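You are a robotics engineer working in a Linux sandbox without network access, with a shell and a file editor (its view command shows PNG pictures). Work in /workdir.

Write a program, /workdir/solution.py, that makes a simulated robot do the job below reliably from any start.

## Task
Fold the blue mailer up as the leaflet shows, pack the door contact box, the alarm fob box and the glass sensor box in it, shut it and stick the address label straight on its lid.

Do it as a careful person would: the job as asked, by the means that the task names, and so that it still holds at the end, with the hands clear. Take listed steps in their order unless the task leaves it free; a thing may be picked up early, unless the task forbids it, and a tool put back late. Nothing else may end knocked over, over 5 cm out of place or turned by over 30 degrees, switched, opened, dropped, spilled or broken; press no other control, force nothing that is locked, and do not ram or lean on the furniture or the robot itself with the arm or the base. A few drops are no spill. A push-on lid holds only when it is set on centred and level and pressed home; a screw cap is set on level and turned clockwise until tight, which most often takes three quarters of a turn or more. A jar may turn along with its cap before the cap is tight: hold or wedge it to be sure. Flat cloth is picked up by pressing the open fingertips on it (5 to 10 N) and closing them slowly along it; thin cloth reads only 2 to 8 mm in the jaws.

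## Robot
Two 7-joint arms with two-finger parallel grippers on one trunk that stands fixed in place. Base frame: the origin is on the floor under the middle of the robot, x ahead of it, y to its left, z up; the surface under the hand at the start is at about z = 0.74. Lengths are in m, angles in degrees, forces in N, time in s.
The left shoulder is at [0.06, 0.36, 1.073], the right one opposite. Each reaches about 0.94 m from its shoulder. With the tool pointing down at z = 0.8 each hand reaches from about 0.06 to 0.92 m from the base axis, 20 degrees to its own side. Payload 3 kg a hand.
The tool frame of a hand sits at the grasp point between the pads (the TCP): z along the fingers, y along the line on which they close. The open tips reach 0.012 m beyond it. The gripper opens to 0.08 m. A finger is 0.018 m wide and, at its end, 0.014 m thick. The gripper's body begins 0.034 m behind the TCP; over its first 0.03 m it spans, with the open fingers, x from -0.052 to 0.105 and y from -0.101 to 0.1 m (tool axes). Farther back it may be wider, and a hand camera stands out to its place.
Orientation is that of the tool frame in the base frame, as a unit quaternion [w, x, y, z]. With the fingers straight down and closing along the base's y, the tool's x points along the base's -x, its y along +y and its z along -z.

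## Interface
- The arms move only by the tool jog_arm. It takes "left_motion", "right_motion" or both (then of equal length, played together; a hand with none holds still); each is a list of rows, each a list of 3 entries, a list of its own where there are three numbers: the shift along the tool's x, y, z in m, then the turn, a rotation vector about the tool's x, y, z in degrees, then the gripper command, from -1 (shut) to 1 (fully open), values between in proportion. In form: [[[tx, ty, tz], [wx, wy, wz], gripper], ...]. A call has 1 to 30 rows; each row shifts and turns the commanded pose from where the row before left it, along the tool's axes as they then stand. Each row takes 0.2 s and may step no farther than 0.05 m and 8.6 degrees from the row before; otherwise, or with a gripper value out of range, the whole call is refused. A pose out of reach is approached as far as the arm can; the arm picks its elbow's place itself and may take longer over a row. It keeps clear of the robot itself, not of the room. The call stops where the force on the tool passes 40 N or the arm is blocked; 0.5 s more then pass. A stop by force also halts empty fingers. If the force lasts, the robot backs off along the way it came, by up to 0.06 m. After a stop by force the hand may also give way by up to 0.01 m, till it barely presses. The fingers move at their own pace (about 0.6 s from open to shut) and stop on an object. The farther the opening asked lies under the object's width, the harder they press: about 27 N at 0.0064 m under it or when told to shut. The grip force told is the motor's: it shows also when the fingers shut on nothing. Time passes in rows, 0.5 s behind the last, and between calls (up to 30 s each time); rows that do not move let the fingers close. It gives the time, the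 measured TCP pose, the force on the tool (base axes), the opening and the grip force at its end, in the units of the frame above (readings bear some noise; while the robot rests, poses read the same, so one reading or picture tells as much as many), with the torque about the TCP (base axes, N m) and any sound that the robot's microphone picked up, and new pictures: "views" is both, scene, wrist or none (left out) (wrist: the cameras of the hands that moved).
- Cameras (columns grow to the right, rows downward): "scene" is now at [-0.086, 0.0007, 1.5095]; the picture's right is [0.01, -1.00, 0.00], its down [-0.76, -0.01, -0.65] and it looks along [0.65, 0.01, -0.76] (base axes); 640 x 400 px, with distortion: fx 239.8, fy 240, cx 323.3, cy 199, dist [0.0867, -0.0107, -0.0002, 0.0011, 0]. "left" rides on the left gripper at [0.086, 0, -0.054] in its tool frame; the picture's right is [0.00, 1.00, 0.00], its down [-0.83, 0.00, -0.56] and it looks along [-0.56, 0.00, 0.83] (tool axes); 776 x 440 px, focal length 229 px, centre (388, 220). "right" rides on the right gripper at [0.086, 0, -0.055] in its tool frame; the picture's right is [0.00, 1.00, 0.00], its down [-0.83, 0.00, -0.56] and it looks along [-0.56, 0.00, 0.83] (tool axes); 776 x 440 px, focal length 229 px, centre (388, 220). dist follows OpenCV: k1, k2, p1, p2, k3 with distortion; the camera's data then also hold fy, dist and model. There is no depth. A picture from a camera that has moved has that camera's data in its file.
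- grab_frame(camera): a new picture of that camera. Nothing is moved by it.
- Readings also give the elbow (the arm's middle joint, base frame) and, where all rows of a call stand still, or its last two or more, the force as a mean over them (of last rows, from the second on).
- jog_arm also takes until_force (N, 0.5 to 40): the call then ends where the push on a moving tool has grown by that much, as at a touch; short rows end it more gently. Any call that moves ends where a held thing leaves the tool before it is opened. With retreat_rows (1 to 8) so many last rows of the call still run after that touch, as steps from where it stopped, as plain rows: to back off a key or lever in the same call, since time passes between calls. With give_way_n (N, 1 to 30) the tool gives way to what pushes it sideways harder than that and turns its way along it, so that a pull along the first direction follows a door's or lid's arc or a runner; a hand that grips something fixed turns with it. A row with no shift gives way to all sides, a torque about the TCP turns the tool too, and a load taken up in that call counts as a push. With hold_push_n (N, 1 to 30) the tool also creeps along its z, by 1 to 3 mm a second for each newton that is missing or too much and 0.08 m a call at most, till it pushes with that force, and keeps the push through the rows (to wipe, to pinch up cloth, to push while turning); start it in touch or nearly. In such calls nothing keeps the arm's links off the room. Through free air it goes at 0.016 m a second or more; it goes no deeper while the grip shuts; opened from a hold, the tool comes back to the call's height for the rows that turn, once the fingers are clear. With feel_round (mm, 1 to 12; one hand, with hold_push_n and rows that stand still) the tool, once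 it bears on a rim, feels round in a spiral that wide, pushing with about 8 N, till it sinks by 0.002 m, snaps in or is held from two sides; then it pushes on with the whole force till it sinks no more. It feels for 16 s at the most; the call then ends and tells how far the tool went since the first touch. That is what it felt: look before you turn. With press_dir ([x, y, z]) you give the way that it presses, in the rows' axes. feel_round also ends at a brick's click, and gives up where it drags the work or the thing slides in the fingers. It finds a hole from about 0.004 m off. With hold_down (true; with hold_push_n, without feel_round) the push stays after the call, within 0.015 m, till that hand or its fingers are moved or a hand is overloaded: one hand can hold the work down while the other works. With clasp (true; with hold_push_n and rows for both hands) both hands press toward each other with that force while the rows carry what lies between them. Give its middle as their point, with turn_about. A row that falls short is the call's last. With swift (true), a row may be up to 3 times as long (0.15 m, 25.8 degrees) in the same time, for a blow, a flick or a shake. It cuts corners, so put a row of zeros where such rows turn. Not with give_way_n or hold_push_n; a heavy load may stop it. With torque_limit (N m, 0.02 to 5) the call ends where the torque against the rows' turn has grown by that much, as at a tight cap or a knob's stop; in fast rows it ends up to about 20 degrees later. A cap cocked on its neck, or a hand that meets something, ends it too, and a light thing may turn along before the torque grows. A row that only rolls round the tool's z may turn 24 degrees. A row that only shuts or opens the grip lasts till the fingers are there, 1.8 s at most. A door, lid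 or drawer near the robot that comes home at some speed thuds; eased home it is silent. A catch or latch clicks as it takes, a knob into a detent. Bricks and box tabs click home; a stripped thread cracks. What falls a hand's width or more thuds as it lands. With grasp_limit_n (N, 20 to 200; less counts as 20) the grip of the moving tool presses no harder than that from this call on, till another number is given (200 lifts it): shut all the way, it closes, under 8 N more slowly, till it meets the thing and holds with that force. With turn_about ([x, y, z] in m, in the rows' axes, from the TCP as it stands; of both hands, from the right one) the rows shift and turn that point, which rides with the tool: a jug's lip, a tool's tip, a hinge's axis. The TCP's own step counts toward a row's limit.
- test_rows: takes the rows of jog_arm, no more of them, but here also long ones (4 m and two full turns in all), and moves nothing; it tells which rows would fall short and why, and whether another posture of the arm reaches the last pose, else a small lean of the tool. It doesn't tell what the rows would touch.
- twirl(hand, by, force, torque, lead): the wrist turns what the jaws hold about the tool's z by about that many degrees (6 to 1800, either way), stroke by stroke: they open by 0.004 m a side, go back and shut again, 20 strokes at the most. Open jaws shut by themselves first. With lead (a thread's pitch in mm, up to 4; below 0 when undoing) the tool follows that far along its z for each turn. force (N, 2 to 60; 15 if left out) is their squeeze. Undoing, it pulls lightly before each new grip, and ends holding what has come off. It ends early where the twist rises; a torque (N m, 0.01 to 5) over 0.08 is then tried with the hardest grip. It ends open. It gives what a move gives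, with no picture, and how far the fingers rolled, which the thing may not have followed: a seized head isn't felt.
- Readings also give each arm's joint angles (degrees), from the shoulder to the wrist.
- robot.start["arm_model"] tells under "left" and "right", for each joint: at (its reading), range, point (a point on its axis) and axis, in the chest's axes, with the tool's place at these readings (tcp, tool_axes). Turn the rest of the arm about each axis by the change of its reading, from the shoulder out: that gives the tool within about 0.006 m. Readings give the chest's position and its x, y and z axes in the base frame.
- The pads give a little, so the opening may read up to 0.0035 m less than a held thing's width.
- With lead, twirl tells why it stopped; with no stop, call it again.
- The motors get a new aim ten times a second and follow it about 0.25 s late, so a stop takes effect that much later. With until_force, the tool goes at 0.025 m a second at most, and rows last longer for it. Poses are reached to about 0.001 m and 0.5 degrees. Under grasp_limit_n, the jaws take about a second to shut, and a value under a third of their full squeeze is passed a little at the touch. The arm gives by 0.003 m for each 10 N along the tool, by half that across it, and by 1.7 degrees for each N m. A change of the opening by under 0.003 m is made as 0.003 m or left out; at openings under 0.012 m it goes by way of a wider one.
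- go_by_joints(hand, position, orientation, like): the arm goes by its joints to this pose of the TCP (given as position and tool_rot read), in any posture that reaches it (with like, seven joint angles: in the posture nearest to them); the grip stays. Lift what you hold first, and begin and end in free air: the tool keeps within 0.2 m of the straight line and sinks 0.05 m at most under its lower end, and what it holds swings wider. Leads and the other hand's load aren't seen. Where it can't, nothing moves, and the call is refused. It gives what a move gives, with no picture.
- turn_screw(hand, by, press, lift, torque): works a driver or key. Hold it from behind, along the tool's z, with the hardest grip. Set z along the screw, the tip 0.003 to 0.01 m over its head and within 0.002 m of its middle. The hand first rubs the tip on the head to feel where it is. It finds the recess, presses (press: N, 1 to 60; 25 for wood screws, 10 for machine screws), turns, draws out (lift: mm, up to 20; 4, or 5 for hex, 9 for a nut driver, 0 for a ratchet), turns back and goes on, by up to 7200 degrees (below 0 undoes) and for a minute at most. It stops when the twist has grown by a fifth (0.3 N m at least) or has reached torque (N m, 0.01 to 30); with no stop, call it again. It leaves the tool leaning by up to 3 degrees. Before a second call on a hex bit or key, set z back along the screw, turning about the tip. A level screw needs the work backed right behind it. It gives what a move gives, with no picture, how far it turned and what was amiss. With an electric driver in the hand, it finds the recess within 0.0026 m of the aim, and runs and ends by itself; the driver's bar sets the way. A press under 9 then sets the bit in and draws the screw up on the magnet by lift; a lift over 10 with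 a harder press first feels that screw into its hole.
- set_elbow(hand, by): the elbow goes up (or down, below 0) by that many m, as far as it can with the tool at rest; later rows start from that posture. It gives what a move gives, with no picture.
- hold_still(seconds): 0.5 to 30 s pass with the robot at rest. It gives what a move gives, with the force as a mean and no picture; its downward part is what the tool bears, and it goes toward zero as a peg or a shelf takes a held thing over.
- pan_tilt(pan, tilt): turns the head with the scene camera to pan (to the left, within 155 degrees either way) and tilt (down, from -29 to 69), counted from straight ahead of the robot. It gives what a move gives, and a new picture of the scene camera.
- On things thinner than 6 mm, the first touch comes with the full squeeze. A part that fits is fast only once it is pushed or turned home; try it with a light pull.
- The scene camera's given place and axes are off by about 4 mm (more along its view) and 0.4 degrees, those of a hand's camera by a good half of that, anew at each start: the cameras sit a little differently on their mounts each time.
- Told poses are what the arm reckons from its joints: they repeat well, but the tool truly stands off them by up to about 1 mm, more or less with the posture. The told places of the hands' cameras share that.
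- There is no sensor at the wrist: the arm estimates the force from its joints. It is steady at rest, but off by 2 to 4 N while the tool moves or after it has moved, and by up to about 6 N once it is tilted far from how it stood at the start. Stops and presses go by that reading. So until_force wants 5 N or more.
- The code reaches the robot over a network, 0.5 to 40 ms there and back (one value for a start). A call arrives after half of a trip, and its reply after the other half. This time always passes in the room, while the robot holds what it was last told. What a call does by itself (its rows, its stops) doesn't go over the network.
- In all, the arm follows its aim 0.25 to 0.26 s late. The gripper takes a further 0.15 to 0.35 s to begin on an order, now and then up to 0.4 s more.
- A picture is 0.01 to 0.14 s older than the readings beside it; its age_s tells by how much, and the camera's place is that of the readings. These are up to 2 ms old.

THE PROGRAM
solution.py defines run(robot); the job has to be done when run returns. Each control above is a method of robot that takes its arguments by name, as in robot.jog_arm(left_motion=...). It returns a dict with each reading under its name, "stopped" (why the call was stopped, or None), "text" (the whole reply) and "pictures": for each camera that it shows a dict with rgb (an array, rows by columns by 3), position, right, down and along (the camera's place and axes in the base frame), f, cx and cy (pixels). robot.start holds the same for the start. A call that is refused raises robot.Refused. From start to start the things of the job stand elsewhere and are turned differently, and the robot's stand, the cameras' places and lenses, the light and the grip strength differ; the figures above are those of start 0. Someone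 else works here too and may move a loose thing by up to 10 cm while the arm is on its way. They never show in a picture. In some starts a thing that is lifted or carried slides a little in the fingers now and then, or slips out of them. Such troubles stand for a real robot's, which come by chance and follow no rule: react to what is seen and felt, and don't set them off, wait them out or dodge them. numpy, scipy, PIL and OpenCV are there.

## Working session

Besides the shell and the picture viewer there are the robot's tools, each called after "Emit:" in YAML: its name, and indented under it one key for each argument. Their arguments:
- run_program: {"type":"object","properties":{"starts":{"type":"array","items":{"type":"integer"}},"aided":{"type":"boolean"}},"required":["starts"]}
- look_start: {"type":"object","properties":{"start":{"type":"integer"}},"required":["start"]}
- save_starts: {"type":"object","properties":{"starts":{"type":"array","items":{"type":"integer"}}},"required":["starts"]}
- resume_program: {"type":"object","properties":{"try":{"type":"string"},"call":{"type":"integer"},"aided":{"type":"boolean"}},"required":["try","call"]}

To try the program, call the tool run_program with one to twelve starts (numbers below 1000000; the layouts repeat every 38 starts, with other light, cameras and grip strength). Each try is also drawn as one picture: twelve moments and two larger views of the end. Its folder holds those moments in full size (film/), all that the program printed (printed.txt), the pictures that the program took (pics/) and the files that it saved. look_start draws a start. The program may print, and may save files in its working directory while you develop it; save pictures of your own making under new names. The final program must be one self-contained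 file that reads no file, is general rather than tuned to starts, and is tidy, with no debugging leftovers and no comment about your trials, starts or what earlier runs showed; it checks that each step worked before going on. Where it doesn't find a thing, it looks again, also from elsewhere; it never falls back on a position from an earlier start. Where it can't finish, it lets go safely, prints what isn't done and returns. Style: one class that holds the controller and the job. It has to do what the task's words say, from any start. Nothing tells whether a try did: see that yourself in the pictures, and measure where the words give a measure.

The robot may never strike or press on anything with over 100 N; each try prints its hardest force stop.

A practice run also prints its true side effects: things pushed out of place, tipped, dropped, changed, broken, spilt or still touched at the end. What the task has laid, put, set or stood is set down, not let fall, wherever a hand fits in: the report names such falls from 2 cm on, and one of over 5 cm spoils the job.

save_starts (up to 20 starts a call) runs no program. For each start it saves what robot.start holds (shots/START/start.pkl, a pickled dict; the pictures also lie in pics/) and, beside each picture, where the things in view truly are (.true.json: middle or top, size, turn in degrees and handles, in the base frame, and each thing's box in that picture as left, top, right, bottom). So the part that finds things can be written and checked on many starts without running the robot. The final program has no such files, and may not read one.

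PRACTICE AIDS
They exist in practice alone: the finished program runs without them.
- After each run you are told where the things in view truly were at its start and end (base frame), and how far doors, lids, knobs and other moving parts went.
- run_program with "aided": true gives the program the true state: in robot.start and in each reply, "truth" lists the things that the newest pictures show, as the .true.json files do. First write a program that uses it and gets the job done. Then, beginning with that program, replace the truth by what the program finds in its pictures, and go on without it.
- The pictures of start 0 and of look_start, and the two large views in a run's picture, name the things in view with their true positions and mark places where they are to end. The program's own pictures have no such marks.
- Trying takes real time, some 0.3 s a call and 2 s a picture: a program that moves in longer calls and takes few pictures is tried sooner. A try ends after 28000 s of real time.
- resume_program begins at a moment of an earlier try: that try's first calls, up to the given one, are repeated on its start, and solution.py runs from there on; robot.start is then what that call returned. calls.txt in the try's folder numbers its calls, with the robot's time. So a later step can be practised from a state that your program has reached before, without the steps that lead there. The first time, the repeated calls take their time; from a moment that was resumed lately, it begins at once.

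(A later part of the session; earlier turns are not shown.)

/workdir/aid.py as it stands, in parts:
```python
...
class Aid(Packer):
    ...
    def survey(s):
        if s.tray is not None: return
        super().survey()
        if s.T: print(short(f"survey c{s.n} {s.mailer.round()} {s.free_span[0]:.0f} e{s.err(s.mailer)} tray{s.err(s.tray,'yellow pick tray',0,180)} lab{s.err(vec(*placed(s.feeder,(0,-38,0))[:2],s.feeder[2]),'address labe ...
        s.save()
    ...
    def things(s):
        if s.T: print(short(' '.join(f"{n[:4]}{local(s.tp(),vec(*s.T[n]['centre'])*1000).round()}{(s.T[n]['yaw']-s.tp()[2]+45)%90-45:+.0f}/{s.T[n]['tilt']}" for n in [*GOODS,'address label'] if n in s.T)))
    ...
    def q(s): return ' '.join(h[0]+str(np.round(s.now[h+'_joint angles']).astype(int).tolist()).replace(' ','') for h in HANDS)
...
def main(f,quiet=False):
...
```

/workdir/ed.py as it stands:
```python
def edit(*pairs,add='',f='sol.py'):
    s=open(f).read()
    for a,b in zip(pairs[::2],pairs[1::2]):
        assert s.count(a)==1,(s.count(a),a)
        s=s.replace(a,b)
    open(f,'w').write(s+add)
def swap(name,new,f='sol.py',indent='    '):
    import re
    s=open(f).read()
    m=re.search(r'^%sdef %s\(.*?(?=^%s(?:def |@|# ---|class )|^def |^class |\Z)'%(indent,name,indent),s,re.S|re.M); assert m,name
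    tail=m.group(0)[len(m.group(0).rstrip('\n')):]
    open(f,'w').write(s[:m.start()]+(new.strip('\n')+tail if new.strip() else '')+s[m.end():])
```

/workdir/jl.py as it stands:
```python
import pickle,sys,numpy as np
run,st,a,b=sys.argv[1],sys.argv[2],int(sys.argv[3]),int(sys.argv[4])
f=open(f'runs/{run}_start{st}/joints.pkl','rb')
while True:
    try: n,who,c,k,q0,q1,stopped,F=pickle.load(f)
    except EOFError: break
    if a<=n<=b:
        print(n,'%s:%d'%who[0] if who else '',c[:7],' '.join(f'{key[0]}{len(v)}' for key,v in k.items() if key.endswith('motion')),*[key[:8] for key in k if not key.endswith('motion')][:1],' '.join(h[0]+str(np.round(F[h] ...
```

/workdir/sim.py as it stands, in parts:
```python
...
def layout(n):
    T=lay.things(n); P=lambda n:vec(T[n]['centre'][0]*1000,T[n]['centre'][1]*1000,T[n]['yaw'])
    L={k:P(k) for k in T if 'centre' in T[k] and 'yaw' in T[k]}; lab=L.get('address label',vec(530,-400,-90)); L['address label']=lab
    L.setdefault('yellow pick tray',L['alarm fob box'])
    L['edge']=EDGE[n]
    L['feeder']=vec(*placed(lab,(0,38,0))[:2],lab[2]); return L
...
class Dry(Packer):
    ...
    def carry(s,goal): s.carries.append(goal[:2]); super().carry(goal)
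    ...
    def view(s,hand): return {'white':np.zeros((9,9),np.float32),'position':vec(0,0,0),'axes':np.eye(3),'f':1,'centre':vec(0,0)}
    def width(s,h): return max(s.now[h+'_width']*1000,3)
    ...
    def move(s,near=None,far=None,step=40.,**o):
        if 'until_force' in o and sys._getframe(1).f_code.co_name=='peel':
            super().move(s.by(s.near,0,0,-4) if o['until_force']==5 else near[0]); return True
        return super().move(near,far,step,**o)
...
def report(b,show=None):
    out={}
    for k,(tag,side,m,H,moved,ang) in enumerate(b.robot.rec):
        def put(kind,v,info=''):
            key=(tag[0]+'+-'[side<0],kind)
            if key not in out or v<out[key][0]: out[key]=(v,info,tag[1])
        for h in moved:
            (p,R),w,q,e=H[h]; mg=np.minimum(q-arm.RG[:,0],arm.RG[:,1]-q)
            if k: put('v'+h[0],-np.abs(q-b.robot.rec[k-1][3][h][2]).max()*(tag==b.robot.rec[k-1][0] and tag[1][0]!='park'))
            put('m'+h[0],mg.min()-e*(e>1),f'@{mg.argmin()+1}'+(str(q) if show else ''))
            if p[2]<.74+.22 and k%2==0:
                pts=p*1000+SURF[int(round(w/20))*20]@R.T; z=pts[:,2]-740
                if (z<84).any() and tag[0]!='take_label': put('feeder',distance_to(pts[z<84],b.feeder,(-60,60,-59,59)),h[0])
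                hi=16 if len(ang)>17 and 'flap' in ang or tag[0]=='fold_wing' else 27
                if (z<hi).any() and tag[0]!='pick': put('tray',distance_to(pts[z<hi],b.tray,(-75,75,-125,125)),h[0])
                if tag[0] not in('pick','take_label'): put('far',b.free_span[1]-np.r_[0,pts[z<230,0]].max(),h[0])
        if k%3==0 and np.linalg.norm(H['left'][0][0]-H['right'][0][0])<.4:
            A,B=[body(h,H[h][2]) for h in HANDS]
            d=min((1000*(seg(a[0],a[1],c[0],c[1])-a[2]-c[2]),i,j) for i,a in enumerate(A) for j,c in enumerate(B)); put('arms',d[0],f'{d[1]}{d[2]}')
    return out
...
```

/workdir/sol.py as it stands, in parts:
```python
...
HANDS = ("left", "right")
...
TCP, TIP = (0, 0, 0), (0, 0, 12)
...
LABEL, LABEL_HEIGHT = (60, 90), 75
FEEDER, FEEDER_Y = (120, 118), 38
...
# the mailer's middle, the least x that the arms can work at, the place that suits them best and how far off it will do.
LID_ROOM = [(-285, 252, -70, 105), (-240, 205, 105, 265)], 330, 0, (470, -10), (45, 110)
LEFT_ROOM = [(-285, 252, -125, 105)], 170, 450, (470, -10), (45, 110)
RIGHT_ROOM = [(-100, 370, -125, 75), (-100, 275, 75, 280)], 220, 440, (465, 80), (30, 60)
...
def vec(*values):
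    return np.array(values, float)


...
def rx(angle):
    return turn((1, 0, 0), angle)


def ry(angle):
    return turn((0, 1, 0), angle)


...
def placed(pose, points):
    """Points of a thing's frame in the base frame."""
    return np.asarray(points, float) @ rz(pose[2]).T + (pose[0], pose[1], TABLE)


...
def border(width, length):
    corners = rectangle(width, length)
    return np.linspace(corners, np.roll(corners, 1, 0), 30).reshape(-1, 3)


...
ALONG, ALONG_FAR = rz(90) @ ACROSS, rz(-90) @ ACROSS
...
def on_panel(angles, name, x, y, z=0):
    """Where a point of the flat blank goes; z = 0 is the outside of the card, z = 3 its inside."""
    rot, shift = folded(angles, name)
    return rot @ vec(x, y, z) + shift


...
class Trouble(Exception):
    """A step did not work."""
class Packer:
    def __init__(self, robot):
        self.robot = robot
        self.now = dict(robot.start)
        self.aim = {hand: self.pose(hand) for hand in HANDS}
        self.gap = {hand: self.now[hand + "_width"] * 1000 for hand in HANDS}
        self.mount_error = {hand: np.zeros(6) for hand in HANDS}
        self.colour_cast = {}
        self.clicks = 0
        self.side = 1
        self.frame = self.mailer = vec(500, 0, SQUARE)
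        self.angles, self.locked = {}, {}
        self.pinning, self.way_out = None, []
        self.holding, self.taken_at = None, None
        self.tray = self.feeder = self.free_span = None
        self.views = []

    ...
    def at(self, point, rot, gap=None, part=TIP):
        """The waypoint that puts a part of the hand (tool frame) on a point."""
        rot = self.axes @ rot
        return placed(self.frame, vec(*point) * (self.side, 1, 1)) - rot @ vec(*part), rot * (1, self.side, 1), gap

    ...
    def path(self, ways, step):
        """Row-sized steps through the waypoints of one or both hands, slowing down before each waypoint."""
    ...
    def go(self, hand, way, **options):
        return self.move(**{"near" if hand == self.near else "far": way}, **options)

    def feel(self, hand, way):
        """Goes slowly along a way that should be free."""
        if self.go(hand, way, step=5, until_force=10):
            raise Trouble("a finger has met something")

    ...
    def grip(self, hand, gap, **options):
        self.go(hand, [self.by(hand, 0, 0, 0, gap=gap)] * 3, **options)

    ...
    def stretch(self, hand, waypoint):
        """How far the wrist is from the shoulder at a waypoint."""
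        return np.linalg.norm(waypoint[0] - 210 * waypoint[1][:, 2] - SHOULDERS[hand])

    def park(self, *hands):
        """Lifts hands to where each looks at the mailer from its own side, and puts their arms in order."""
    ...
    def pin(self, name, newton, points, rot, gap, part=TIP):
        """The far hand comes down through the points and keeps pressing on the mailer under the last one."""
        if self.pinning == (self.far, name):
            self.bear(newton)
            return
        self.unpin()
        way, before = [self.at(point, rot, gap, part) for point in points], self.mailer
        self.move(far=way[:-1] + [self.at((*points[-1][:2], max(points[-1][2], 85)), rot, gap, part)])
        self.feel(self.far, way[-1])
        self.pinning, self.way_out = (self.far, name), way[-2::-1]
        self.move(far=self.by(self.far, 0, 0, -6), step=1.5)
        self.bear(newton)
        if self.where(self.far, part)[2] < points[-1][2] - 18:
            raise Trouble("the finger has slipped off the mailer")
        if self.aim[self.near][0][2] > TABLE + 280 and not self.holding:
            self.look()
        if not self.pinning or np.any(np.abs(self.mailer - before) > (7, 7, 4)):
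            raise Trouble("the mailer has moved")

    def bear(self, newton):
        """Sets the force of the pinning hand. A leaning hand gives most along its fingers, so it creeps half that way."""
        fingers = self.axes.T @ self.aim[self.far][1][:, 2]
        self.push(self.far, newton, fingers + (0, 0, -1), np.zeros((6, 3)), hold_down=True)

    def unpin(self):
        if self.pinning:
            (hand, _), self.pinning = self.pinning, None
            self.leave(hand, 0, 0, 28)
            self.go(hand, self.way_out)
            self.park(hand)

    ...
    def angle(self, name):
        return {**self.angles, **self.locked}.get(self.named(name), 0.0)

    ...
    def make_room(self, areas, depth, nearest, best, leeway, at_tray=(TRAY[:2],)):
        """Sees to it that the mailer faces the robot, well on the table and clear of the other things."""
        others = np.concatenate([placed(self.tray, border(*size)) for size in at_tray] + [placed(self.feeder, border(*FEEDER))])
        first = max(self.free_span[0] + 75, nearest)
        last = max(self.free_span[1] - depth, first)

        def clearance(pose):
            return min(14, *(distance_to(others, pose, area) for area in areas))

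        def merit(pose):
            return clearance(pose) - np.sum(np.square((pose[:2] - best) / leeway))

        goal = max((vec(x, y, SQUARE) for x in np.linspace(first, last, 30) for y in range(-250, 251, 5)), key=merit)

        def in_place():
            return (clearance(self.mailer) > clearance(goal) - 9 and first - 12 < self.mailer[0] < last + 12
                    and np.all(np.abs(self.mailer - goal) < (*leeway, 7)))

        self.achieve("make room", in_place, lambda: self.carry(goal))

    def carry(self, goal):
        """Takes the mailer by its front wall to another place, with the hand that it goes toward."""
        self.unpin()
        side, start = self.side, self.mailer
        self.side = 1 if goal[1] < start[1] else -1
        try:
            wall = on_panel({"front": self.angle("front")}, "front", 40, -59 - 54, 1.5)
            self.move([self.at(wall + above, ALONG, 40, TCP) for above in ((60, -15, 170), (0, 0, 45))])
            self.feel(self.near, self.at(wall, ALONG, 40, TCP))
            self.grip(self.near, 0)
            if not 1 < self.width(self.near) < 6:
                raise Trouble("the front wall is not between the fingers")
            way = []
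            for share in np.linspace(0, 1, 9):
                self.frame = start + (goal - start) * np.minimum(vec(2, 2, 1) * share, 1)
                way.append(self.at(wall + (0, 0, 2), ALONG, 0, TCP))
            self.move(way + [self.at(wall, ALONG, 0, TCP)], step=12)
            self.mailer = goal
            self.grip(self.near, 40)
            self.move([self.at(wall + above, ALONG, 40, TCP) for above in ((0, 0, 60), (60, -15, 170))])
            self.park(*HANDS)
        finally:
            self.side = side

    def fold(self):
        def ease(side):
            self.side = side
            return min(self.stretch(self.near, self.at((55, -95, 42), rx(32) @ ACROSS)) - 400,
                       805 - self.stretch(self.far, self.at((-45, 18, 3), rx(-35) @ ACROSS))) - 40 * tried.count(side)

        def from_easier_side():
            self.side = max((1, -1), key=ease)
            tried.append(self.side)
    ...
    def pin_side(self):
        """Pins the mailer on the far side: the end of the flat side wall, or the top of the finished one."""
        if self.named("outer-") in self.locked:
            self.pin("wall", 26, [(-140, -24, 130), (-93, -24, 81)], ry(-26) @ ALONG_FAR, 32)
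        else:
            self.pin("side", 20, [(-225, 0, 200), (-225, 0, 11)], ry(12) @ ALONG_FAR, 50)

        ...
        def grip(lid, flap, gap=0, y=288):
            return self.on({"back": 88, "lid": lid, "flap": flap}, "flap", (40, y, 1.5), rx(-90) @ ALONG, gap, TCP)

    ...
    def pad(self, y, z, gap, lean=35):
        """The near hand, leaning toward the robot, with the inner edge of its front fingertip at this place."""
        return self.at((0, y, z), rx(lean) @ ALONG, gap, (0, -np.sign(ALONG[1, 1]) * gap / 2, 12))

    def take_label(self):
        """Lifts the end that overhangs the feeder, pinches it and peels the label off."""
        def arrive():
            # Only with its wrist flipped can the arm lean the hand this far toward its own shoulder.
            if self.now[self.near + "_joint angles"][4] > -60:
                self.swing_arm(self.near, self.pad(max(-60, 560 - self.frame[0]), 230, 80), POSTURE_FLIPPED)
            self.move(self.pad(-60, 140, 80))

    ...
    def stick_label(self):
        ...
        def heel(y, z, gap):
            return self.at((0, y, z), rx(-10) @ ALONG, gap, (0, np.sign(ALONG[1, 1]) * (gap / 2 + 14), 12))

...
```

```bash
cd /workdir; cat > e1.py <<'EOF'
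from ed import *
edit('''        self.bear(newton)
        if self.where''','''        self.bear(newton / 2)
        self.bear(newton)
        if self.where''')
edit('''[(-140, -24, 130), (-93, -24, 81)], ry(-26) @ ALONG_FAR, 32)''','''[(-140, -24, 130), (-91, -24, 80)], ry(-26) @ ALONG_FAR, 32, (9, 0, 12))''')
edit('''[(-225, 0, 200), (-225, 0, 11)], ry(12) @ ALONG_FAR, 50)''','''[(-225, -16, 200), (-225, -16, 11)], ry(12) @ ALONG_FAR, 42)''')
swap('carry','''    def carry(self, goal):
        """Takes the mailer by its front wall to another place, with the hand that it goes toward.

        The fingers lean as the wall does: a bent crease would flick the mailer over when they let go.
        """
        def holding(*shift, gap=40):
            return self.at(wall + rot @ vec(*shift), rot @ ALONG, gap, TCP)

        self.unpin()
        side, start = self.side, self.mailer
        self.side = 1 if goal[1] < start[1] else -1
        try:
            wall = on_panel({"front": self.angle("front")}, "front", 40, -59 - 54, 1.5)
            rot = rx(np.clip(90 - self.angle("front"), 0, 20))
            self.move([self.at(wall + (60, -15, 170), ALONG, 40, TCP), holding(0, 0, 45)])
            self.feel(self.near, holding(0, 0, 0))
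            self.move([holding(0, 0, 0, gap=gap) for gap in (30, 20, 12)])
            self.grip(self.near, 0)
            if not 1 < self.width(self.near) < 6:
                raise Trouble("the front wall is not between the fingers")
            way = []
            for share in np.linspace(0, 1, 9):
                self.frame = start + (goal - start) * np.minimum(vec(2, 2, 1) * share, 1)
                way.append(holding(0, 0, 2, gap=0))
            self.move(way, step=12)
            self.mailer = goal
            self.move([holding(0, 0, 1, gap=gap) for gap in (0, 5, 5, 9, 13, 17, 22, 28, 34, 40)])
            self.move([holding(0, 0, 60), self.at(wall + (60, -15, 170), ALONG, 40, TCP)])
            self.park(*HANDS)
        finally:
            self.side = side
''')
edit('''        others = np.concatenate([placed(self.tray, border(*size)) for size in at_tray] + [placed(self.feeder, border(*FEEDER))])
''','''        others = np.concatenate([placed(self.tray, border(*size)) for size in at_tray]
                                + [placed(self.feeder, border(*FEEDER)), placed(self.feeder, border(*LABEL) - (0, FEEDER_Y, 0))])
''')
edit('''LID_ROOM = [(-285, 252, -70, 105), (-240, 205, 105, 265)], 330, 0, (470, -10), (45, 110)
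LEFT_ROOM = [(-285, 252, -125, 105)], 170, 450, (470, -10), (45, 110)''','''LID_ROOM = [(-250, 252, -122, 86), (-285, 0, -25, 25), (-240, 205, 86, 265)], 330, 0, (470, -10), (45, 110)
LEFT_ROOM = [(-250, 252, -122, 86), (-285, 0, -25, 25)], 170, 450, (470, -10), (45, 110)''')
edit('''        return self.at((0, y, z), rx(lean) @ ALONG, gap, (0, -np.sign(ALONG[1, 1]) * gap / 2, 12))
''','''        return self.fingertip(y, z, gap, lean, -gap / 2)

    def fingertip(self, y, z, gap, lean, offset):
        """The near hand, slanted sideways as the label needs it, with the lowest point at an offset along Y from its middle."""
        corner = 9 * np.sign(self.slant)
        return self.at((corner, y, z), rx(lean) @ ry(self.slant) @ ALONG, gap, (corner, np.sign(ALONG[1, 1]) * offset, 12))
''')
edit('''            return self.at((0, y, z), rx(-10) @ ALONG, gap, (0, np.sign(ALONG[1, 1]) * (gap / 2 + 14), 12))''','''            return self.fingertip(y, z, gap, -10, gap / 2 + 14)''')
edit('''        self.side = 1
        self.frame = self.mailer = vec(500''','''        self.side, self.slant = 1, 0
        self.frame = self.mailer = vec(500''')
EOF
python3 e1.py; sed -i "s/put('feeder',distance_to(pts\[z<84\],b.feeder,(-60,60,-59,59)),h\[0\])/put('feeder',min(distance_to(pts[z<84],b.feeder,a) for a in ((-60,60,-59,59),(-30,30,-83,0))),h[0])/" sim.py
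cat > t1.py <<'EOF'
from sim import *
print(ALONG.round())
for n in (12,22,36,21,24,28,8,10,13,15):
    b=Dry(layout(n)); b.frame=b.L['address label']; o=[]
    for b.slant in (-25,-15,0,15,25):
        o.append([round(b.stretch('right',b.pad(*p))) for p in ((-60,140,80),(-66,100,48),(-55,61,48),(-26,92,0))])
    print(n,*o)
EOF
python3 t1.py
```

```text
[[ 1. -0.  0.]
 [-0. -1.  0.]
 [ 0.  0. -1.]]
12 [167, 158, 183, 183] [178, 168, 189, 190] [214, 204, 222, 222] [261, 254, 269, 269] [295, 290, 305, 305]
22 [281, 273, 290, 291] [251, 240, 258, 260] [214, 201, 221, 223] [194, 181, 203, 205] [195, 183, 207, 209]
36 [273, 261, 281, 284] [253, 239, 258, 262] [239, 222, 243, 247] [243, 228, 249, 253] [258, 245, 266, 269]
21 [368, 361, 374, 376] [334, 325, 339, 340] [287, 277, 292, 294] [249, 238, 256, 258] [234, 224, 244, 246]
24 [274, 261, 281, 285] [261, 246, 266, 270] [259, 242, 262, 266] [274, 259, 278, 282] [294, 282, 301, 304]
28 [236, 226, 246, 248] [252, 241, 258, 260] [290, 279, 294, 296] [336, 328, 341, 343] [371, 364, 377, 378]
8 [238, 227, 248, 250] [249, 236, 255, 257] [280, 268, 284, 287] [322, 313, 327, 329] [355, 347, 361, 363]
10 [289, 276, 296, 300] [272, 257, 276, 280] [261, 245, 264, 269] [269, 253, 273, 277] [284, 271, 291, 295]
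13 [289, 276, 295, 299] [275, 259, 278, 283] [269, 252, 272, 276] [281, 266, 285, 289] [299, 286, 305, 309]
15 [281, 267, 287, 291] [274, 258, 277, 282] [280, 264, 282, 287] [303, 288, 306, 310] [326, 314, 331, 335]
```

```bash
cd /workdir; cat > e2.py <<'EOF'
from ed import *
edit('''        def arrive():
            # Only with its wrist flipped can the arm lean the hand this far toward its own shoulder.
''','''        def ease(slant):
            self.slant = slant
            return min(self.stretch(self.near, self.pad(-66, 100, 48)), 250) - 0.6 * abs(slant)

        def arrive():
            # To lean toward its own shoulder the wrist has to be flipped, and close to it also slanted aside.
            self.slant = max((0, -25, 25), key=ease)
''')
EOF
python3 e2.py; cat > solution.py <<'EOF'
import sys; sys.path.insert(0,'/workdir')
from aid import *
class All:
    def __contains__(s,x): return x not in ('view','survey','find')
def job(b):
    b.survey(); b.trace=All(); b.take_label(); print(b.slant,b.q()); b.things(); b.view('right'); b.park('right'); print(b.q()); b.view('left'); b.view('right')
run=main(job,False)
EOF
python3 sim.py 12 22 36 20 21 24 26 33
```

```text
12 [468 -73 -90] [448 -45] [465 80] [463 40] [465 80] 966s | raise_front- arms 1_34:849; fold_earb+ arms 14_53:941; take_label+ mr -16_@5:1232
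22 [437 -11 -77] [423 -10] [468 -10] [466 95] 970s | raise_front- arms 2_34:849; fold_earb+ arms 15_53:943; fold_earf+ arms 25_53:941; pick- vl -35_:1078; stick_label+ arms 15_11:1264
36 [499 -23 -72] [440 -15] [466 105] [468 65] [466 105] 976s | raise_front- arms 1_34:849; fold_earb+ arms 16_53:941; fold_earf+ arms 23_53:941; pick- vl -41_:1078; stick_label+ arms 15_11:1264
20 [535  30 -110] [424 25] [450 25] [466 170] [465 80] [466 170] 1004s | raise_front+ arms 1_43:849; carry+ feeder 3_r:584; fold_earb- feeder 3_r:564; fold_earb- tray -8_l:941; fold_earf- feeder 3_r:559; uprightf- feeder 3_r:559; uprightb- feeder 3_r:559; roll_side- feeder 3_r:559; roll_side- tray 7_l:825; fold_earb+ arms 14_53:941
21 [370 -11 -80] [356 -5] [470 10] [465 130] 963s | raise_front- arms 1_34:849; raise_front- vl -37_:847; fold_earb+ arms 14_53:941; fold_wing+ far -46_r:1120; fold_wing- far -50_l:1120; bend_flap- far -28_l:1142; tuck- far -68_l:1171
24 [391  45 -113] [371 45] [523 65] [466 185] [465 80] [466 185] 1009s | raise_front+ arms 2_43:849; fold_earb+ arms 15_53:943; fold_earf+ arms 25_53:941; fold_wing+ far -31_r:1120; fold_wing- far -36_l:1120; tuck- far -53_l:1171
26 [452  10 -133] [394 -10] [471 -30] [464 80] [464 50] 989s | raise_front+ arms 2_43:849; carry+ vr -31_:790; carry- vr -32_:585; fold_earb- tray 3_l:940; fold_earb+ arms 14_53:941; tuck- far -29_l:1171; stick_label+ mr -214_@3:1266; stick_label+ arms 20_00:1263
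33 [545 42 -57] [470 20] [463 90] 937s | look+ mr -214_@7:550; raise_front+ arms 2_43:849; raise_front+ vr -46_:851; raise_front+ mr -46_@5:851; fold_earb+ arms 14_53:941
```

Emit:
run_program:
  starts: [1038,1048,1062]
  aided: true

```text
start 1038: the program ran to its end; ended at 20 s after 12 calls; force stops 0; side effects: none; picture: runs/078_start1038/film.png
truly, at the start (base frame, m): blue mailer middle [0.468, -0.073, 0.741], turned -90.0 degrees; door contact box middle [0.514, 0.309, 0.753], turned 4.0 degrees; blue mailer inside top [0.472, -0.073, 0.743], turned -90.0 degrees; alarm fob box middle [0.505, 0.387, 0.752], turned 7.0 degrees; glass sensor box middle [0.496, 0.464, 0.753], turned 10.0 degrees; address label middle [0.395, -0.405, 0.815], turned -70.0 degrees; blue mailer right back ear middle [0.561, -0.19, 0.741], turned to 0.0 degrees (shut 90.0, open 0.0); blue mailer right lid wing middle [0.655, -0.182, 0.741], turned to 0.0 degrees (shut 90.0, open 0.0); blue mailer back wall middle [0.563, -0.074, 0.741], turned to -0.0 degrees (shut 90.0, open 0.0); blue mailer lid middle [0.656, -0.074, 0.741], turned to -0.0 degrees (shut 90.0, open 0.0); blue mailer right outer wall middle [0.468, -0.202, 0.741], turned to -0.0 degrees (shut 90.0, open 0.0); blue mailer right wall top middle [0.468, -0.241, 0.741], turned to 0.0 degrees (shut 90.0, open 0.0); yellow pick tray middle [0.505, 0.387, 0.746], turned 7.0 degrees; blue mailer right inner wall middle [0.467, -0.28, 0.741], turned to 0.0 degrees (shut 90.0, open 0.0); blue mailer left inner wall middle [0.469, 0.133, 0.741], turned to 0.0 degrees (shut 90.0, open 0.0); blue mailer tuck flap middle [0.745, -0.074, 0.741], turned to -0.0 degrees (shut 90.0, open 0.0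)
truly, at the end (base frame, m): blue mailer middle [0.468, -0.073, 0.741], turned -90.0 degrees; door contact box middle [0.514, 0.309, 0.753], turned 4.0 degrees; blue mailer inside top [0.472, -0.073, 0.743], turned -90.0 degrees; alarm fob box middle [0.505, 0.387, 0.752], turned 7.0 degrees; glass sensor box middle [0.496, 0.464, 0.753], turned 10.0 degrees; address label middle [0.395, -0.405, 0.815], turned -70.0 degrees; label feeder middle [0.43, -0.391, 0.777], turned -70.0 degrees; blue mailer right inner wall middle [0.467, -0.28, 0.741], turned to 0.0 degrees (shut 90.0, open 0.0); blue mailer right wall top middle [0.468, -0.241, 0.741], turned to 0.0 degrees (shut 90.0, open 0.0); blue mailer right front ear middle [0.375, -0.19, 0.741], turned to -0.0 degrees (shut 90.0, open 0.0); blue mailer right outer wall middle [0.468, -0.202, 0.741], turned to -0.0 degrees (shut 90.0, open 0.0); blue mailer left wall top middle [0.469, 0.094, 0.741], turned to 0.0 degrees (shut 90.0, open 0.0); blue mailer left outer wall middle [0.468, 0.056, 0.741], turned to -0.0 degrees (shut 90.0, open 0.0); blue mailer left inner wall middle [0.469, 0.133, 0.741], turned to 0.0 degrees (shut 90.0, open 0.0); blue mailer left front ear middle [0.375, 0.043, 0.741], turned to -0.0 degrees (shut 90.0, open 0.0); blue mailer left back ear middle [0.562, 0.043, 0.741], turned to 0.0 degrees (shut 90.0, open 0.0)
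truly, parts that move: blue mailer right back ear turns from 90 (shut) to 0 (open) degrees: 0 at the start, 0 to 0 on the way, 0 at the end; blue mailer right lid wing turns from 90 (shut) to 0 (open) degrees: 0 at the start, 0 to 0 on the way, 0 at the end; blue mailer back wall turns from 90 (shut) to 0 (open) degrees: -0 at the start, -0 to -0 on the way, -0 at the end; blue mailer lid turns from 90 (shut) to 0 (open) degrees: -0 at the start, -0 to -0 on the way, -0 at the end; blue mailer right outer wall turns from 90 (shut) to 0 (open) degrees: -0 at the start, -0 to -0 on the way, -0 at the end; blue mailer right wall top turns from 90 (shut) to 0 (open) degrees: 0 at the start, 0 to 0 on the way, 0 at the end; blue mailer right inner wall turns from 90 (shut) to 0 (open) degrees: 0 at the start, 0 to 0 on the way, 0 at the end; blue mailer left inner wall turns from 90 (shut) to 0 (open) degrees: 0 at the start, 0 to 0 on the way, 0 at the end
survey c6 [468 -73 -90] 236 e[0.5 0.1 -0.3] tray[-0.7 -2.9 -0.6] lab[-1.7 1.5 0.2]
arrive:1232 c10 [] M[0.5 0.1 -0.3] r[1.1 -28.4 165.8] f[0 1 0] w80 l[-427 236.5 299.3] f[1 1 0] w80
A addre c11 [395 -404 -69] e[-1.2 0.7 0.7]
   >> 12 [('take_label', 1236)] right hand out of reach, approached as far as the arm can: row 1 (row 1: the arm would meet the robot's body; 
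take_label:1236 c12 [] M[0.5 0.1 -0.3] r[1.4 -31.4 162.2] f[0 -1 1] w67 l[-424.4 238.6 299.4] f[1 1 0] w80
TROUBLE a pose is out of reach [106, 6, 1236, 39, 485]
at c12 [] M[0.5 0.1 -0.3] r[1.4 -31.4 162.2] f[0 -1 1] w67
   ~  l[28,-12,1,140,32,45,-82] r[-150,57,92,174,-33,31,-134]
door[-382 46 13]+4/0 alar[-460 37 12]+7/0 glas[-537 28 13]+10/0 addr[332 -73 75]+20/0
end 12 20

start 1048: the program ran to its end; ended at 35 s after 20 calls; force stops 0; side effects: post label is still touched; picture: runs/078_start1048/film.png
truly, at the start (base frame, m): blue mailer middle [0.437, -0.011, 0.741], turned -77.0 degrees; door contact box middle [0.52, 0.393, 0.753], turned 82.0 degrees; blue mailer inside top [0.441, -0.01, 0.743], turned -77.0 degrees; alarm fob box middle [0.443, 0.4, 0.752], turned 85.0 degrees; glass sensor box middle [0.365, 0.407, 0.753], turned 88.0 degrees; address label middle [0.416, -0.355, 0.815], turned -107.0 degrees; yellow pick tray middle [0.443, 0.4, 0.746], turned 85.0 degrees; blue mailer left inner wall middle [0.389, 0.19, 0.741], turned to 0.0 degrees (shut 90.0, open 0.0); blue mailer left wall top middle [0.398, 0.153, 0.741], turned to 0.0 degrees (shut 90.0, open 0.0); blue mailer back wall middle [0.529, 0.011, 0.741], turned to -0.0 degrees (shut 90.0, open 0.0); blue mailer right back ear middle [0.555, -0.102, 0.741], turned to 0.0 degrees (shut 90.0, open 0.0); blue mailer left outer wall middle [0.407, 0.115, 0.741], turned to -0.0 degrees (shut 90.0, open 0.0); blue mailer lid middle [0.62, 0.033, 0.741], turned to -0.0 degrees (shut 90.0, open 0.0); blue mailer right lid wing middle [0.645, -0.073, 0.741], turned to 0.0 degrees (shut 90.0, open 0.0); blue mailer left back ear middle [0.501, 0.124, 0.741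], turned to 0.0 degrees (shut 90.0, open 0.0); blue mailer right outer wall middle [0.467, -0.136, 0.741], turned to -0.0 degrees (shut 90.0, open 0.0)
truly, at the end (base frame, m): blue mailer middle [0.437, -0.011, 0.741], turned -77.0 degrees; door contact box middle [0.52, 0.393, 0.753], turned 82.0 degrees; blue mailer inside top [0.441, -0.01, 0.743], turned -77.0 degrees; alarm fob box middle [0.443, 0.4, 0.752], turned 85.0 degrees; glass sensor box middle [0.365, 0.407, 0.753], turned 88.0 degrees; address label middle [0.466, -0.129, 1.012], turned -76.0 degrees; blue mailer right wall top middle [0.476, -0.174, 0.741], turned to 0.0 degrees (shut 90.0, open 0.0); blue mailer right outer wall middle [0.467, -0.136, 0.741], turned to -0.0 degrees (shut 90.0, open 0.0); blue mailer left wall top middle [0.398, 0.153, 0.741], turned to 0.0 degrees (shut 90.0, open 0.0); blue mailer left outer wall middle [0.407, 0.115, 0.741], turned to -0.0 degrees (shut 90.0, open 0.0); blue mailer right inner wall middle [0.485, -0.211, 0.741], turned to 0.0 degrees (shut 90.0, open 0.0); blue mailer left inner wall middle [0.389, 0.19, 0.741], turned to 0.0 degrees (shut 90.0, open 0.0); blue mailer left back ear middle [0.501, 0.124, 0.741], turned to 0.0 degrees (shut 90.0, open 0.0); blue mailer right back ear middle [0.555, -0.102, 0.741], turned to 0.0 degrees (shut 90.0, open 0.0); blue mailer right front ear middle [0.374, -0.146, 0.741], turned to -0.0 degrees (shut 90.0, open 0.0); blue mailer left front ear middle [0.32, 0.081, 0.741], turned to -0.0 degrees (shut 90.0, open 0.0)
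truly, parts that move: blue mailer left inner wall turns from 90 (shut) to 0 (open) degrees: 0 at the start, 0 to 0 on the way, 0 at the end; blue mailer left wall top turns from 90 (shut) to 0 (open) degrees: 0 at the start, 0 to 0 on the way, 0 at the end; blue mailer back wall turns from 90 (shut) to 0 (open) degrees: -0 at the start, -0 to -0 on the way, -0 at the end; blue mailer right back ear turns from 90 (shut) to 0 (open) degrees: 0 at the start, 0 to 0 on the way, 0 at the end; blue mailer left outer wall turns from 90 (shut) to 0 (open) degrees: -0 at the start, -0 to -0 on the way, -0 at the end; blue mailer lid turns from 90 (shut) to 0 (open) degrees: -0 at the start, -0 to -0 on the way, -0 at the end; blue mailer right lid wing turns from 90 (shut) to 0 (open) degrees: 0 at the start, 0 to 0 on the way, 0 at the end; blue mailer left back ear turns from 90 (shut) to 0 (open) degrees: 0 at the start, 0 to 0 on the way, 0 at the end
survey c6 [439 -11 -77] 235 e[0.6 1.9 0.4] tray[-8.6 -0.2 0.1] lab[2.9 1 -0]
arrive:1232 c10 [] M[0.6 1.9 0.4] r[-0.7 -29.9 166.4] f[-1 0 1] w80 l[-474.3 -129.3 298.7] f[2 1 1] w80
A addre c11 [418 -354 -107] e[-1.6 1.7 0.4]
take_label:1236 c12 [] M[0.6 1.9 0.4] r[-1.1 -19.2 77.5] f[-1 -1 -1] w47 l[-472.6 -127 298.7] f[2 0 0] w80
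take_label:1237 c13 [] M[0.6 1.9 0.4] r[-0.9 -14.5 105.5] f[-1 0 -1] w37 l[-472.7 -126.9 298.7] f[2 -1 0] w80
take_label:1238 c14 [] M[0.6 1.9 0.4] r[0.1 -28.8 95.4] f[-1 0 0] w0 l[-472.6 -126.8 298.7] f[2 0 0] w80
take_label:1240 c15 [] M[0.6 1.9 0.4] r[-0.8 7.3 173.5] f[-1 -1 -1] w0 l[-472.6 -127 298.7] f[2 -1 0] w80
take_label:1241 c16 [] M[0.6 1.9 0.4] r[-70.6 6.8 173.1] f[-1 -1 -1] w0 l[-472.5 -127 298.7] f[2 -1 0] w80
-25 l[30,-26,-4,153,28,39,-70] r[-114,13,138,157,-72,54,16]
door[-375 172 13]-21/0 alar[-399 98 12]-18/0 glas[-423 24 13]-15/0 addr[285 -39 140]-29/59
park:550 c19 [] M[0.6 1.9 0.4] r[-204.6 -3.7 299] f[-2 0 0] w0 l[-472.8 -127.1 298.7] f[1 -1 1] w80
TROUBLE it found no way there; nothing moved [106, 6, 554, 529, 23, 390]
at c19 [] M[0.6 1.9 0.4] r[-204.6 -3.7 299] f[-2 0 0] w0
   ~  l[30,-26,-4,153,28,39,-70] r[-85,50,109,140,-27,56,-60]
door[-375 172 13]-21/0 alar[-399 98 12]-18/0 glas[-423 24 13]-15/0 addr[121 2 272]+1/90
end 19 35

start 1062: the program ran to its end; ended at 42 s after 22 calls; force stops 0; side effects: post label is still touched; picture: runs/078_start1062/film.png
truly, at the start (base frame, m): blue mailer middle [0.499, -0.023, 0.741], turned -72.0 degrees; door contact box middle [0.361, 0.368, 0.753], turned -99.0 degrees; blue mailer inside top [0.503, -0.022, 0.743], turned -72.0 degrees; alarm fob box middle [0.438, 0.36, 0.752], turned -96.0 degrees; glass sensor box middle [0.516, 0.351, 0.753], turned -93.0 degrees; address label middle [0.452, -0.339, 0.815], turned -90.0 degrees; blue mailer right wall top middle [0.552, -0.182, 0.741], turned to 0.0 degrees (shut 90.0, open 0.0); blue mailer right outer wall middle [0.54, -0.145, 0.741], turned to -0.0 degrees (shut 90.0, open 0.0); blue mailer right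 inner wall middle [0.564, -0.218, 0.741], turned to 0.0 degrees (shut 90.0, open 0.0); blue mailer right back ear middle [0.624, -0.104, 0.741], turned to 0.0 degrees (shut 90.0, open 0.0); blue mailer right front ear middle [0.447, -0.163, 0.741], turned to -0.0 degrees (shut 90.0, open 0.0); label feeder middle [0.49, -0.339, 0.777], turned -90.0 degrees; blue mailer back wall middle [0.589, 0.007, 0.741], turned to -0.0 degrees (shut 90.0, open 0.0); blue mailer front wall middle [0.41, -0.053, 0.741], turned to 0.0 degrees (shut 90.0, open 0.0); blue mailer right lid wing middle [0.711, -0.067, 0.741], turned to 0.0 degrees (shut 90.0, open 0.0); yellow pick tray middle [0.438, 0.36, 0.746], turned -96.0 degrees
truly, at the end (base frame, m): blue mailer middle [0.499, -0.023, 0.741], turned -72.0 degrees; door contact box middle [0.361, 0.368, 0.753], turned -99.0 degrees; blue mailer inside top [0.503, -0.022, 0.743], turned -72.0 degrees; alarm fob box middle [0.438, 0.36, 0.752], turned -96.0 degrees; glass sensor box middle [0.516, 0.351, 0.753], turned -93.0 degrees; address label middle [0.539, -0.139, 1.013], turned -72.0 degrees; blue mailer left wall top middle [0.446, 0.136, 0.741], turned to 0.0 degrees (shut 90.0, open 0.0); blue mailer right wall top middle [0.552, -0.182, 0.741], turned to 0.0 degrees (shut 90.0, open 0.0); blue mailer left outer wall middle [0.458, 0.1, 0.741], turned to -0.0 degrees (shut 90.0, open 0.0); blue mailer right outer wall middle [0.54, -0.145, 0.741], turned to -0.0 degrees (shut 90.0, open 0.0); blue mailer left inner wall middle [0.434, 0.173, 0.741], turned to 0.0 degrees (shut 90.0, open 0.0); blue mailer right inner wall middle [0.564, -0.218, 0.741], turned to 0.0 degrees (shut 90.0, open 0.0); blue mailer left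 back ear middle [0.551, 0.117, 0.741], turned to 0.0 degrees (shut 90.0, open 0.0); blue mailer right back ear middle [0.624, -0.104, 0.741], turned to 0.0 degrees (shut 90.0, open 0.0); blue mailer right front ear middle [0.447, -0.163, 0.741], turned to -0.0 degrees (shut 90.0, open 0.0); blue mailer left front ear middle [0.374, 0.058, 0.741], turned to -0.0 degrees (shut 90.0, open 0.0)
truly, parts that move: blue mailer right wall top turns from 90 (shut) to 0 (open) degrees: 0 at the start, 0 to 0 on the way, 0 at the end; blue mailer right outer wall turns from 90 (shut) to 0 (open) degrees: -0 at the start, -0 to -0 on the way, -0 at the end; blue mailer right inner wall turns from 90 (shut) to 0 (open) degrees: 0 at the start, 0 to 0 on the way, 0 at the end; blue mailer right back ear turns from 90 (shut) to 0 (open) degrees: 0 at the start, 0 to 0 on the way, 0 at the end; blue mailer right front ear turns from 90 (shut) to 0 (open) degrees: -0 at the start, -0 to -0 on the way, -0 at the end; blue mailer back wall turns from 90 (shut) to 0 (open) degrees: -0 at the start, -0 to -0 on the way, -0 at the end; blue mailer front wall turns from 90 (shut) to 0 (open) degrees: 0 at the start, 0 to 0 on the way, 0 at the end; blue mailer right lid wing turns from 90 (shut) to 0 (open) degrees: 0 at the start, 0 to 0 on the way, 0 at the end
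survey c6 [500 -23 -72] 284 e[0.3 1.4 0.4] tray[1 1.5 -0.6] lab[-1.8 2.9 0.3]
arrive:1232 c10 [] M[0.3 1.4 0.4] r[-0.9 -29.2 165] f[-1 0 3] w80 l[-462.3 2 298.9] f[-1 -1 0] w80
A addre c11 [453 -337 -89] e[-1.9 1 0.5]
take_label:1236 c12 [] M[0.3 1.4 0.4] r[-0.5 -18 76.8] f[0 0 3] w48 l[-460.3 4.2 298.9] f[0 -2 -2] w80
take_label:1237 c13 [] M[0.3 1.4 0.4] r[-0.3 -13.7 104.7] f[-1 0 0] w36 l[-460.3 4.3 298.9] f[-1 -2 0] w80
take_label:1238 c14 [] M[0.3 1.4 0.4] r[0 -28.2 94.3] f[1 1 2] w0
take_label:1240 c15 [] M[0.3 1.4 0.4] r[-0.4 7.7 172.3] f[-1 -1 1] w0
take_label:1241 c16 [] M[0.3 1.4 0.4] r[-70.2 7.8 172] f[1 0 0] w0
-25 l[33,-22,-5,150,26,36,-64] r[-118,13,139,158,-85,44,11]
door[-415 -10 13]-27/0 alar[-383 60 12]-24/0 glas[-350 132 13]-21/0 addr[228 -94 140]-18/59
park:550 c19 [] M[0.3 1.4 0.4] r[-170.9 95.4 297.7] f[3 1 0] w0 l[-460.6 4.3 298.9] f[-1 -3 0] w80
l[33,-22,-5,150,26,36,-64] r[18,-1,-4,124,28,62,-109]
door[-415 -10 13]-27/0 alar[-383 60 12]-24/0 glas[-350 132 13]-21/0 addr[123 2 273]+0/90
end 22 42
```

```bash
cd /workdir; python3 jl.py 078 1038 7 12 q | cut -c1-150; cat > t1.py <<'EOF'
from sim import *
rng=np.random.default_rng(0)
for n,sl in ((12,25),(12,35),(12,45),(22,-25)):
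    b=Dry(layout(n)); b.frame=b.L['address label']; b.slant=sl
    W=[b.pad(*p) for p in ((-60,140,80),(-66,100,48),(-55,61,48),(-26,92,0),(10,170,0))]
    S=[]
    for k in range(150):
        q=rng.uniform(arm.RG[:,0],arm.RG[:,1]); q,e,m=arm.ik('right',W[1][0]/1000,W[1][1],q,40)
        if e<.5:
            q0=q; mm=m.min(); ok=True
            for w in W:
                q,e,m=arm.ik('right',w[0]/1000,w[1],q0,12); mm=min(mm,m.min()); ok&=e<.5
            if ok: S.append((mm,q0,arm.fk('right',q0)[2][3]*1000))
    print(n,sl,len(S)); seen=[]
    for mm,q,el in sorted(S,key=lambda s:-s[0]):
        if all(np.abs(q-p).max()>45 for p in seen) and len(seen)<7: seen.append(q); print('  ',round(mm),q,el)
EOF
python3 t1.py
```

```text
7 find:659 jog_arm r14 l[2,0,0] r[1,2,1]  l[28,-12,1,140,32,45,-82] r[-6,-37,-1,157,-1,60,-7]
9 swing_arm:529 go_by_j  hand l[1,0,0] r[0,1,0]  l[28,-12,1,140,32,45,-82] r[-99,79,93,139,-62,44,-86]
10 arrive:1232 jog_arm r10 l[1,0,0] r[1,0,0]  l[28,-12,1,140,32,45,-82] r[-150,57,93,173,-32,32,-134]
12 take_label:1236 jog_arm r15 l[1,0,0] r[0,-1,1]  l[28,-12,1,140,32,45,-82] r[-150,57,92,174,-33,31,-134]
12 25 63
   4 [-151.   78.   71.  170.  -70.   47. -118.] [-178. -580. 1112.]
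   3 [  33.  -64. -106.  171.  -57.   34. -126.] [-145. -586. 1190.]
   1 [-108.  -95.   92.  170.  113.  132. -207.] [ 235.  -86. 1043.]
   1 [  14.  -16.  -46.  171.   60.   36. -203.] [  43. -425. 1393.]
   0 [  72.   91.  -89.  170.  111.  129. -209.] [ 237.  -86. 1063.]
   0 [-150.   26.  114.  173.   45.   27. -193.] [   5. -478. 1373.]
   0 [ -89.   28.   37.  148. -137.  -33.  -32.] [ 114. -567. 1320.]
12 35 47
   10 [  31.  -86. -109.  164.  -61.   59. -123.] [-172. -589. 1069.]
   9 [-149.   86.   71.  164.  -62.   59. -123.] [-173. -589. 1066.]
   6 [-141.   28.   98.  168.   30.   37. -186.] [   6. -509. 1358.]
   5 [  39.  -47.  -96.  169.  -10.   34. -158.] [ -71. -574. 1283.]
   5 [  33.  -15.  -71.  166.   47.   45. -198.] [  55. -456. 1385.]
   0 [ -79.   -6.   44.  164.   62.   60. -209.] [ 121. -371. 1394.]
   0 [ 104.    6. -139.  164.   62.   59. -208.] [ 120. -373. 1394.]
12 45 54
   15 [-142.   80.   73.  159.  -45.   60. -133.] [-142. -615. 1102.]
   15 [  38.  -78. -107.  159.  -43.   58. -134.] [-137. -617. 1117.]
   14 [-126.   19.   84.  160.   35.   53. -192.] [  59. -500. 1368.]
   13 [  56.  -15.  -97.  160.   39.   55. -196.] [  76. -484. 1375.]
   4 [ -79.    3.   41.  158.   50.   64. -204.] [ 127. -426. 1386.]
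   3 [ 106.   -3. -144.  158.   51.   65. -205.] [ 128. -425. 1386.]
   0 [ -25.    2.  -13.  158.   52.   66. -206.] [ 136. -416. 1386.]
22 -25 74
   6 [ -71.  -56.   96.  151. -141.  -22.  110.] [  49.  -82. 1243.]
   6 [ 109.   55.  -83.  151. -145.  -22.  113.] [  51.  -84. 1247.]
   6 [ 101.   39.  -60.  149.  156.  -20. -176.] [  84. -120. 1293.]
   4 [-113.   18.  129.  170.  -88.   53.   28.] [ 100. -428. 1390.]
   4 [ 71. -19. -55. 170. -89.  55.  28.] [ 104. -439. 1387.]
   3 [ 26. -12.  -9. 171. -83.  42.  27.] [  80. -364. 1399.]
   3 [147.  89. -65. 170.  87.  51. -78.] [-166. -127. 1041.]
```

```bash
cd /workdir; cat > t1.py <<'EOF'
from sim import *
from multiprocessing import Pool
def one(a):
    n,sl,lean=a; rng=np.random.default_rng(0)
    b=Dry(layout(n)); b.frame=b.L['address label']
    G=ALONG_FAR if sl>0 else ALONG
    W=[b.at((0,y,z),rx(lean)@ry(sl)@G,g,(0,-np.sign(G[1,1])*g/2,12)) for y,z,g in ((-60,140,80),(-66,100,48),(-55,61,48),(-26,92,0),(10,170,0))]
    S=[]
    for k in range(90):
        q=rng.uniform(arm.RG[:,0],arm.RG[:,1]); q,e,m=arm.ik('right',W[1][0]/1000,W[1][1],q,30)
        if e<.5:
            q0=q; mm=m.min(); ok=True
            for w in W:
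                q,e,m=arm.ik('right',w[0]/1000,w[1],q0,8); mm=min(mm,m.min()); ok&=e<.5
            el=arm.fk('right',q0)[2][3]*1000
            if ok and el[2]>1250: S.append((mm,q0,el))
    o=f'{a} {len(S)}'; seen=[]
    for mm,q,el in sorted(S,key=lambda s:-s[0]):
        if all(np.abs(q-p).max()>45 for p in seen) and len(seen)<4: seen.append(q); o+=f'\n   {round(mm)} {q} {el}'
    return o
for o in Pool(2).imap(one,[(12,25,35),(12,35,35),(12,25,25),(12,35,28),(22,-35,35),(22,-25,28),(22,35,35),(36,35,35)]): print(o.replace('.',''))
EOF
python3 t1.py
```

```text
(12, 25, 35) 30
   6 [ 73  54 -97 168  94  94 -35] [ 210 -143 1266]
   6 [-96 -26  70 168  83  67 -35] [ 150 -256 1369]
   5 [-49 -11  21 169  73  49 -31] [  94 -355 1398]
   3 [ -1 -12 -29 170  66  41 -27] [  67 -400 1397]
(12, 35, 35) 19
   13 [ 62  48 -92 161  84  97 -39] [ 243 -195 1288]
   11 [-101   -9   67  163   66   62  -31] [ 138 -356 1390]
   10 [-55  -4  21 164  61  57 -28] [ 115 -388 1394]
   9 [  3  -5 -38 164  58  53 -26] [ 100 -409 1394]
(12, 25, 25) 20
   9 [ 77  57 -96 165  90  92 -26] [ 200 -124 1250]
   8 [-93 -26  72 166  77  63 -23] [ 144 -247 1368]
   5 [ -3 -11 -22 169  57  38 -11] [  74 -392 1398]
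   4 [ 40 -52 -98 170 -46  31  57] [ -83 -589 1257]
(12, 35, 28) 18
   14 [ 64  51 -92 160  82  97 -32] [ 239 -177 1275]
   12 [-103  -12   73  162   64   62  -23] [ 146 -336 1387]
   11 [-53  -4  22 163  57  54 -18] [ 116 -384 1394]
   11 [  2  -5 -34 163  53  51 -16] [ 102 -405 1394]
(22, -35, 35) 26
   9 [-74  46  93 165 -92  93  31] [ 201 -553 1295]
   9 [102 -26 -81 165 -84  75  30] [ 167 -469 1362]
   8 [ 47  -6 -23 166 -73  53  26] [ 114 -349 1395]
   7 [-10  -6  34 166 -70  48  24] [ 100 -320 1395]
(22, -25, 28) 27
   6 [-93  36 103 168 -91  69  20] [ 132 -534 1340]
   6 [ 82 -27 -70 168 -88  60  20] [ 120 -486 1368]
   5 [ 35 -11 -22 169 -78  40  17] [  91 -375 1398]
   4 [-14 -12  29 170 -72  32  14] [  77 -323 1397]
(22, 35, 35) 13
   5 [-122   29  106  169  138   15  -62] [  56 -516 1360]
   4 [ 56 -27 -70 170 135  17 -57] [  58 -500 1368]
(36, 35, 35) 22
   15 [ 77 -54 -95 154 132  -9 -82] [  81 -630 1255]
   7 [  7  -6 -16 167 102  39 -26] [ 106 -377 1396]
   6 [-131   12  121  167  100   32  -28] [  99 -423 1391]
   6 [-42  -8  34 168 103  45 -24] [ 110 -344 1395]
```

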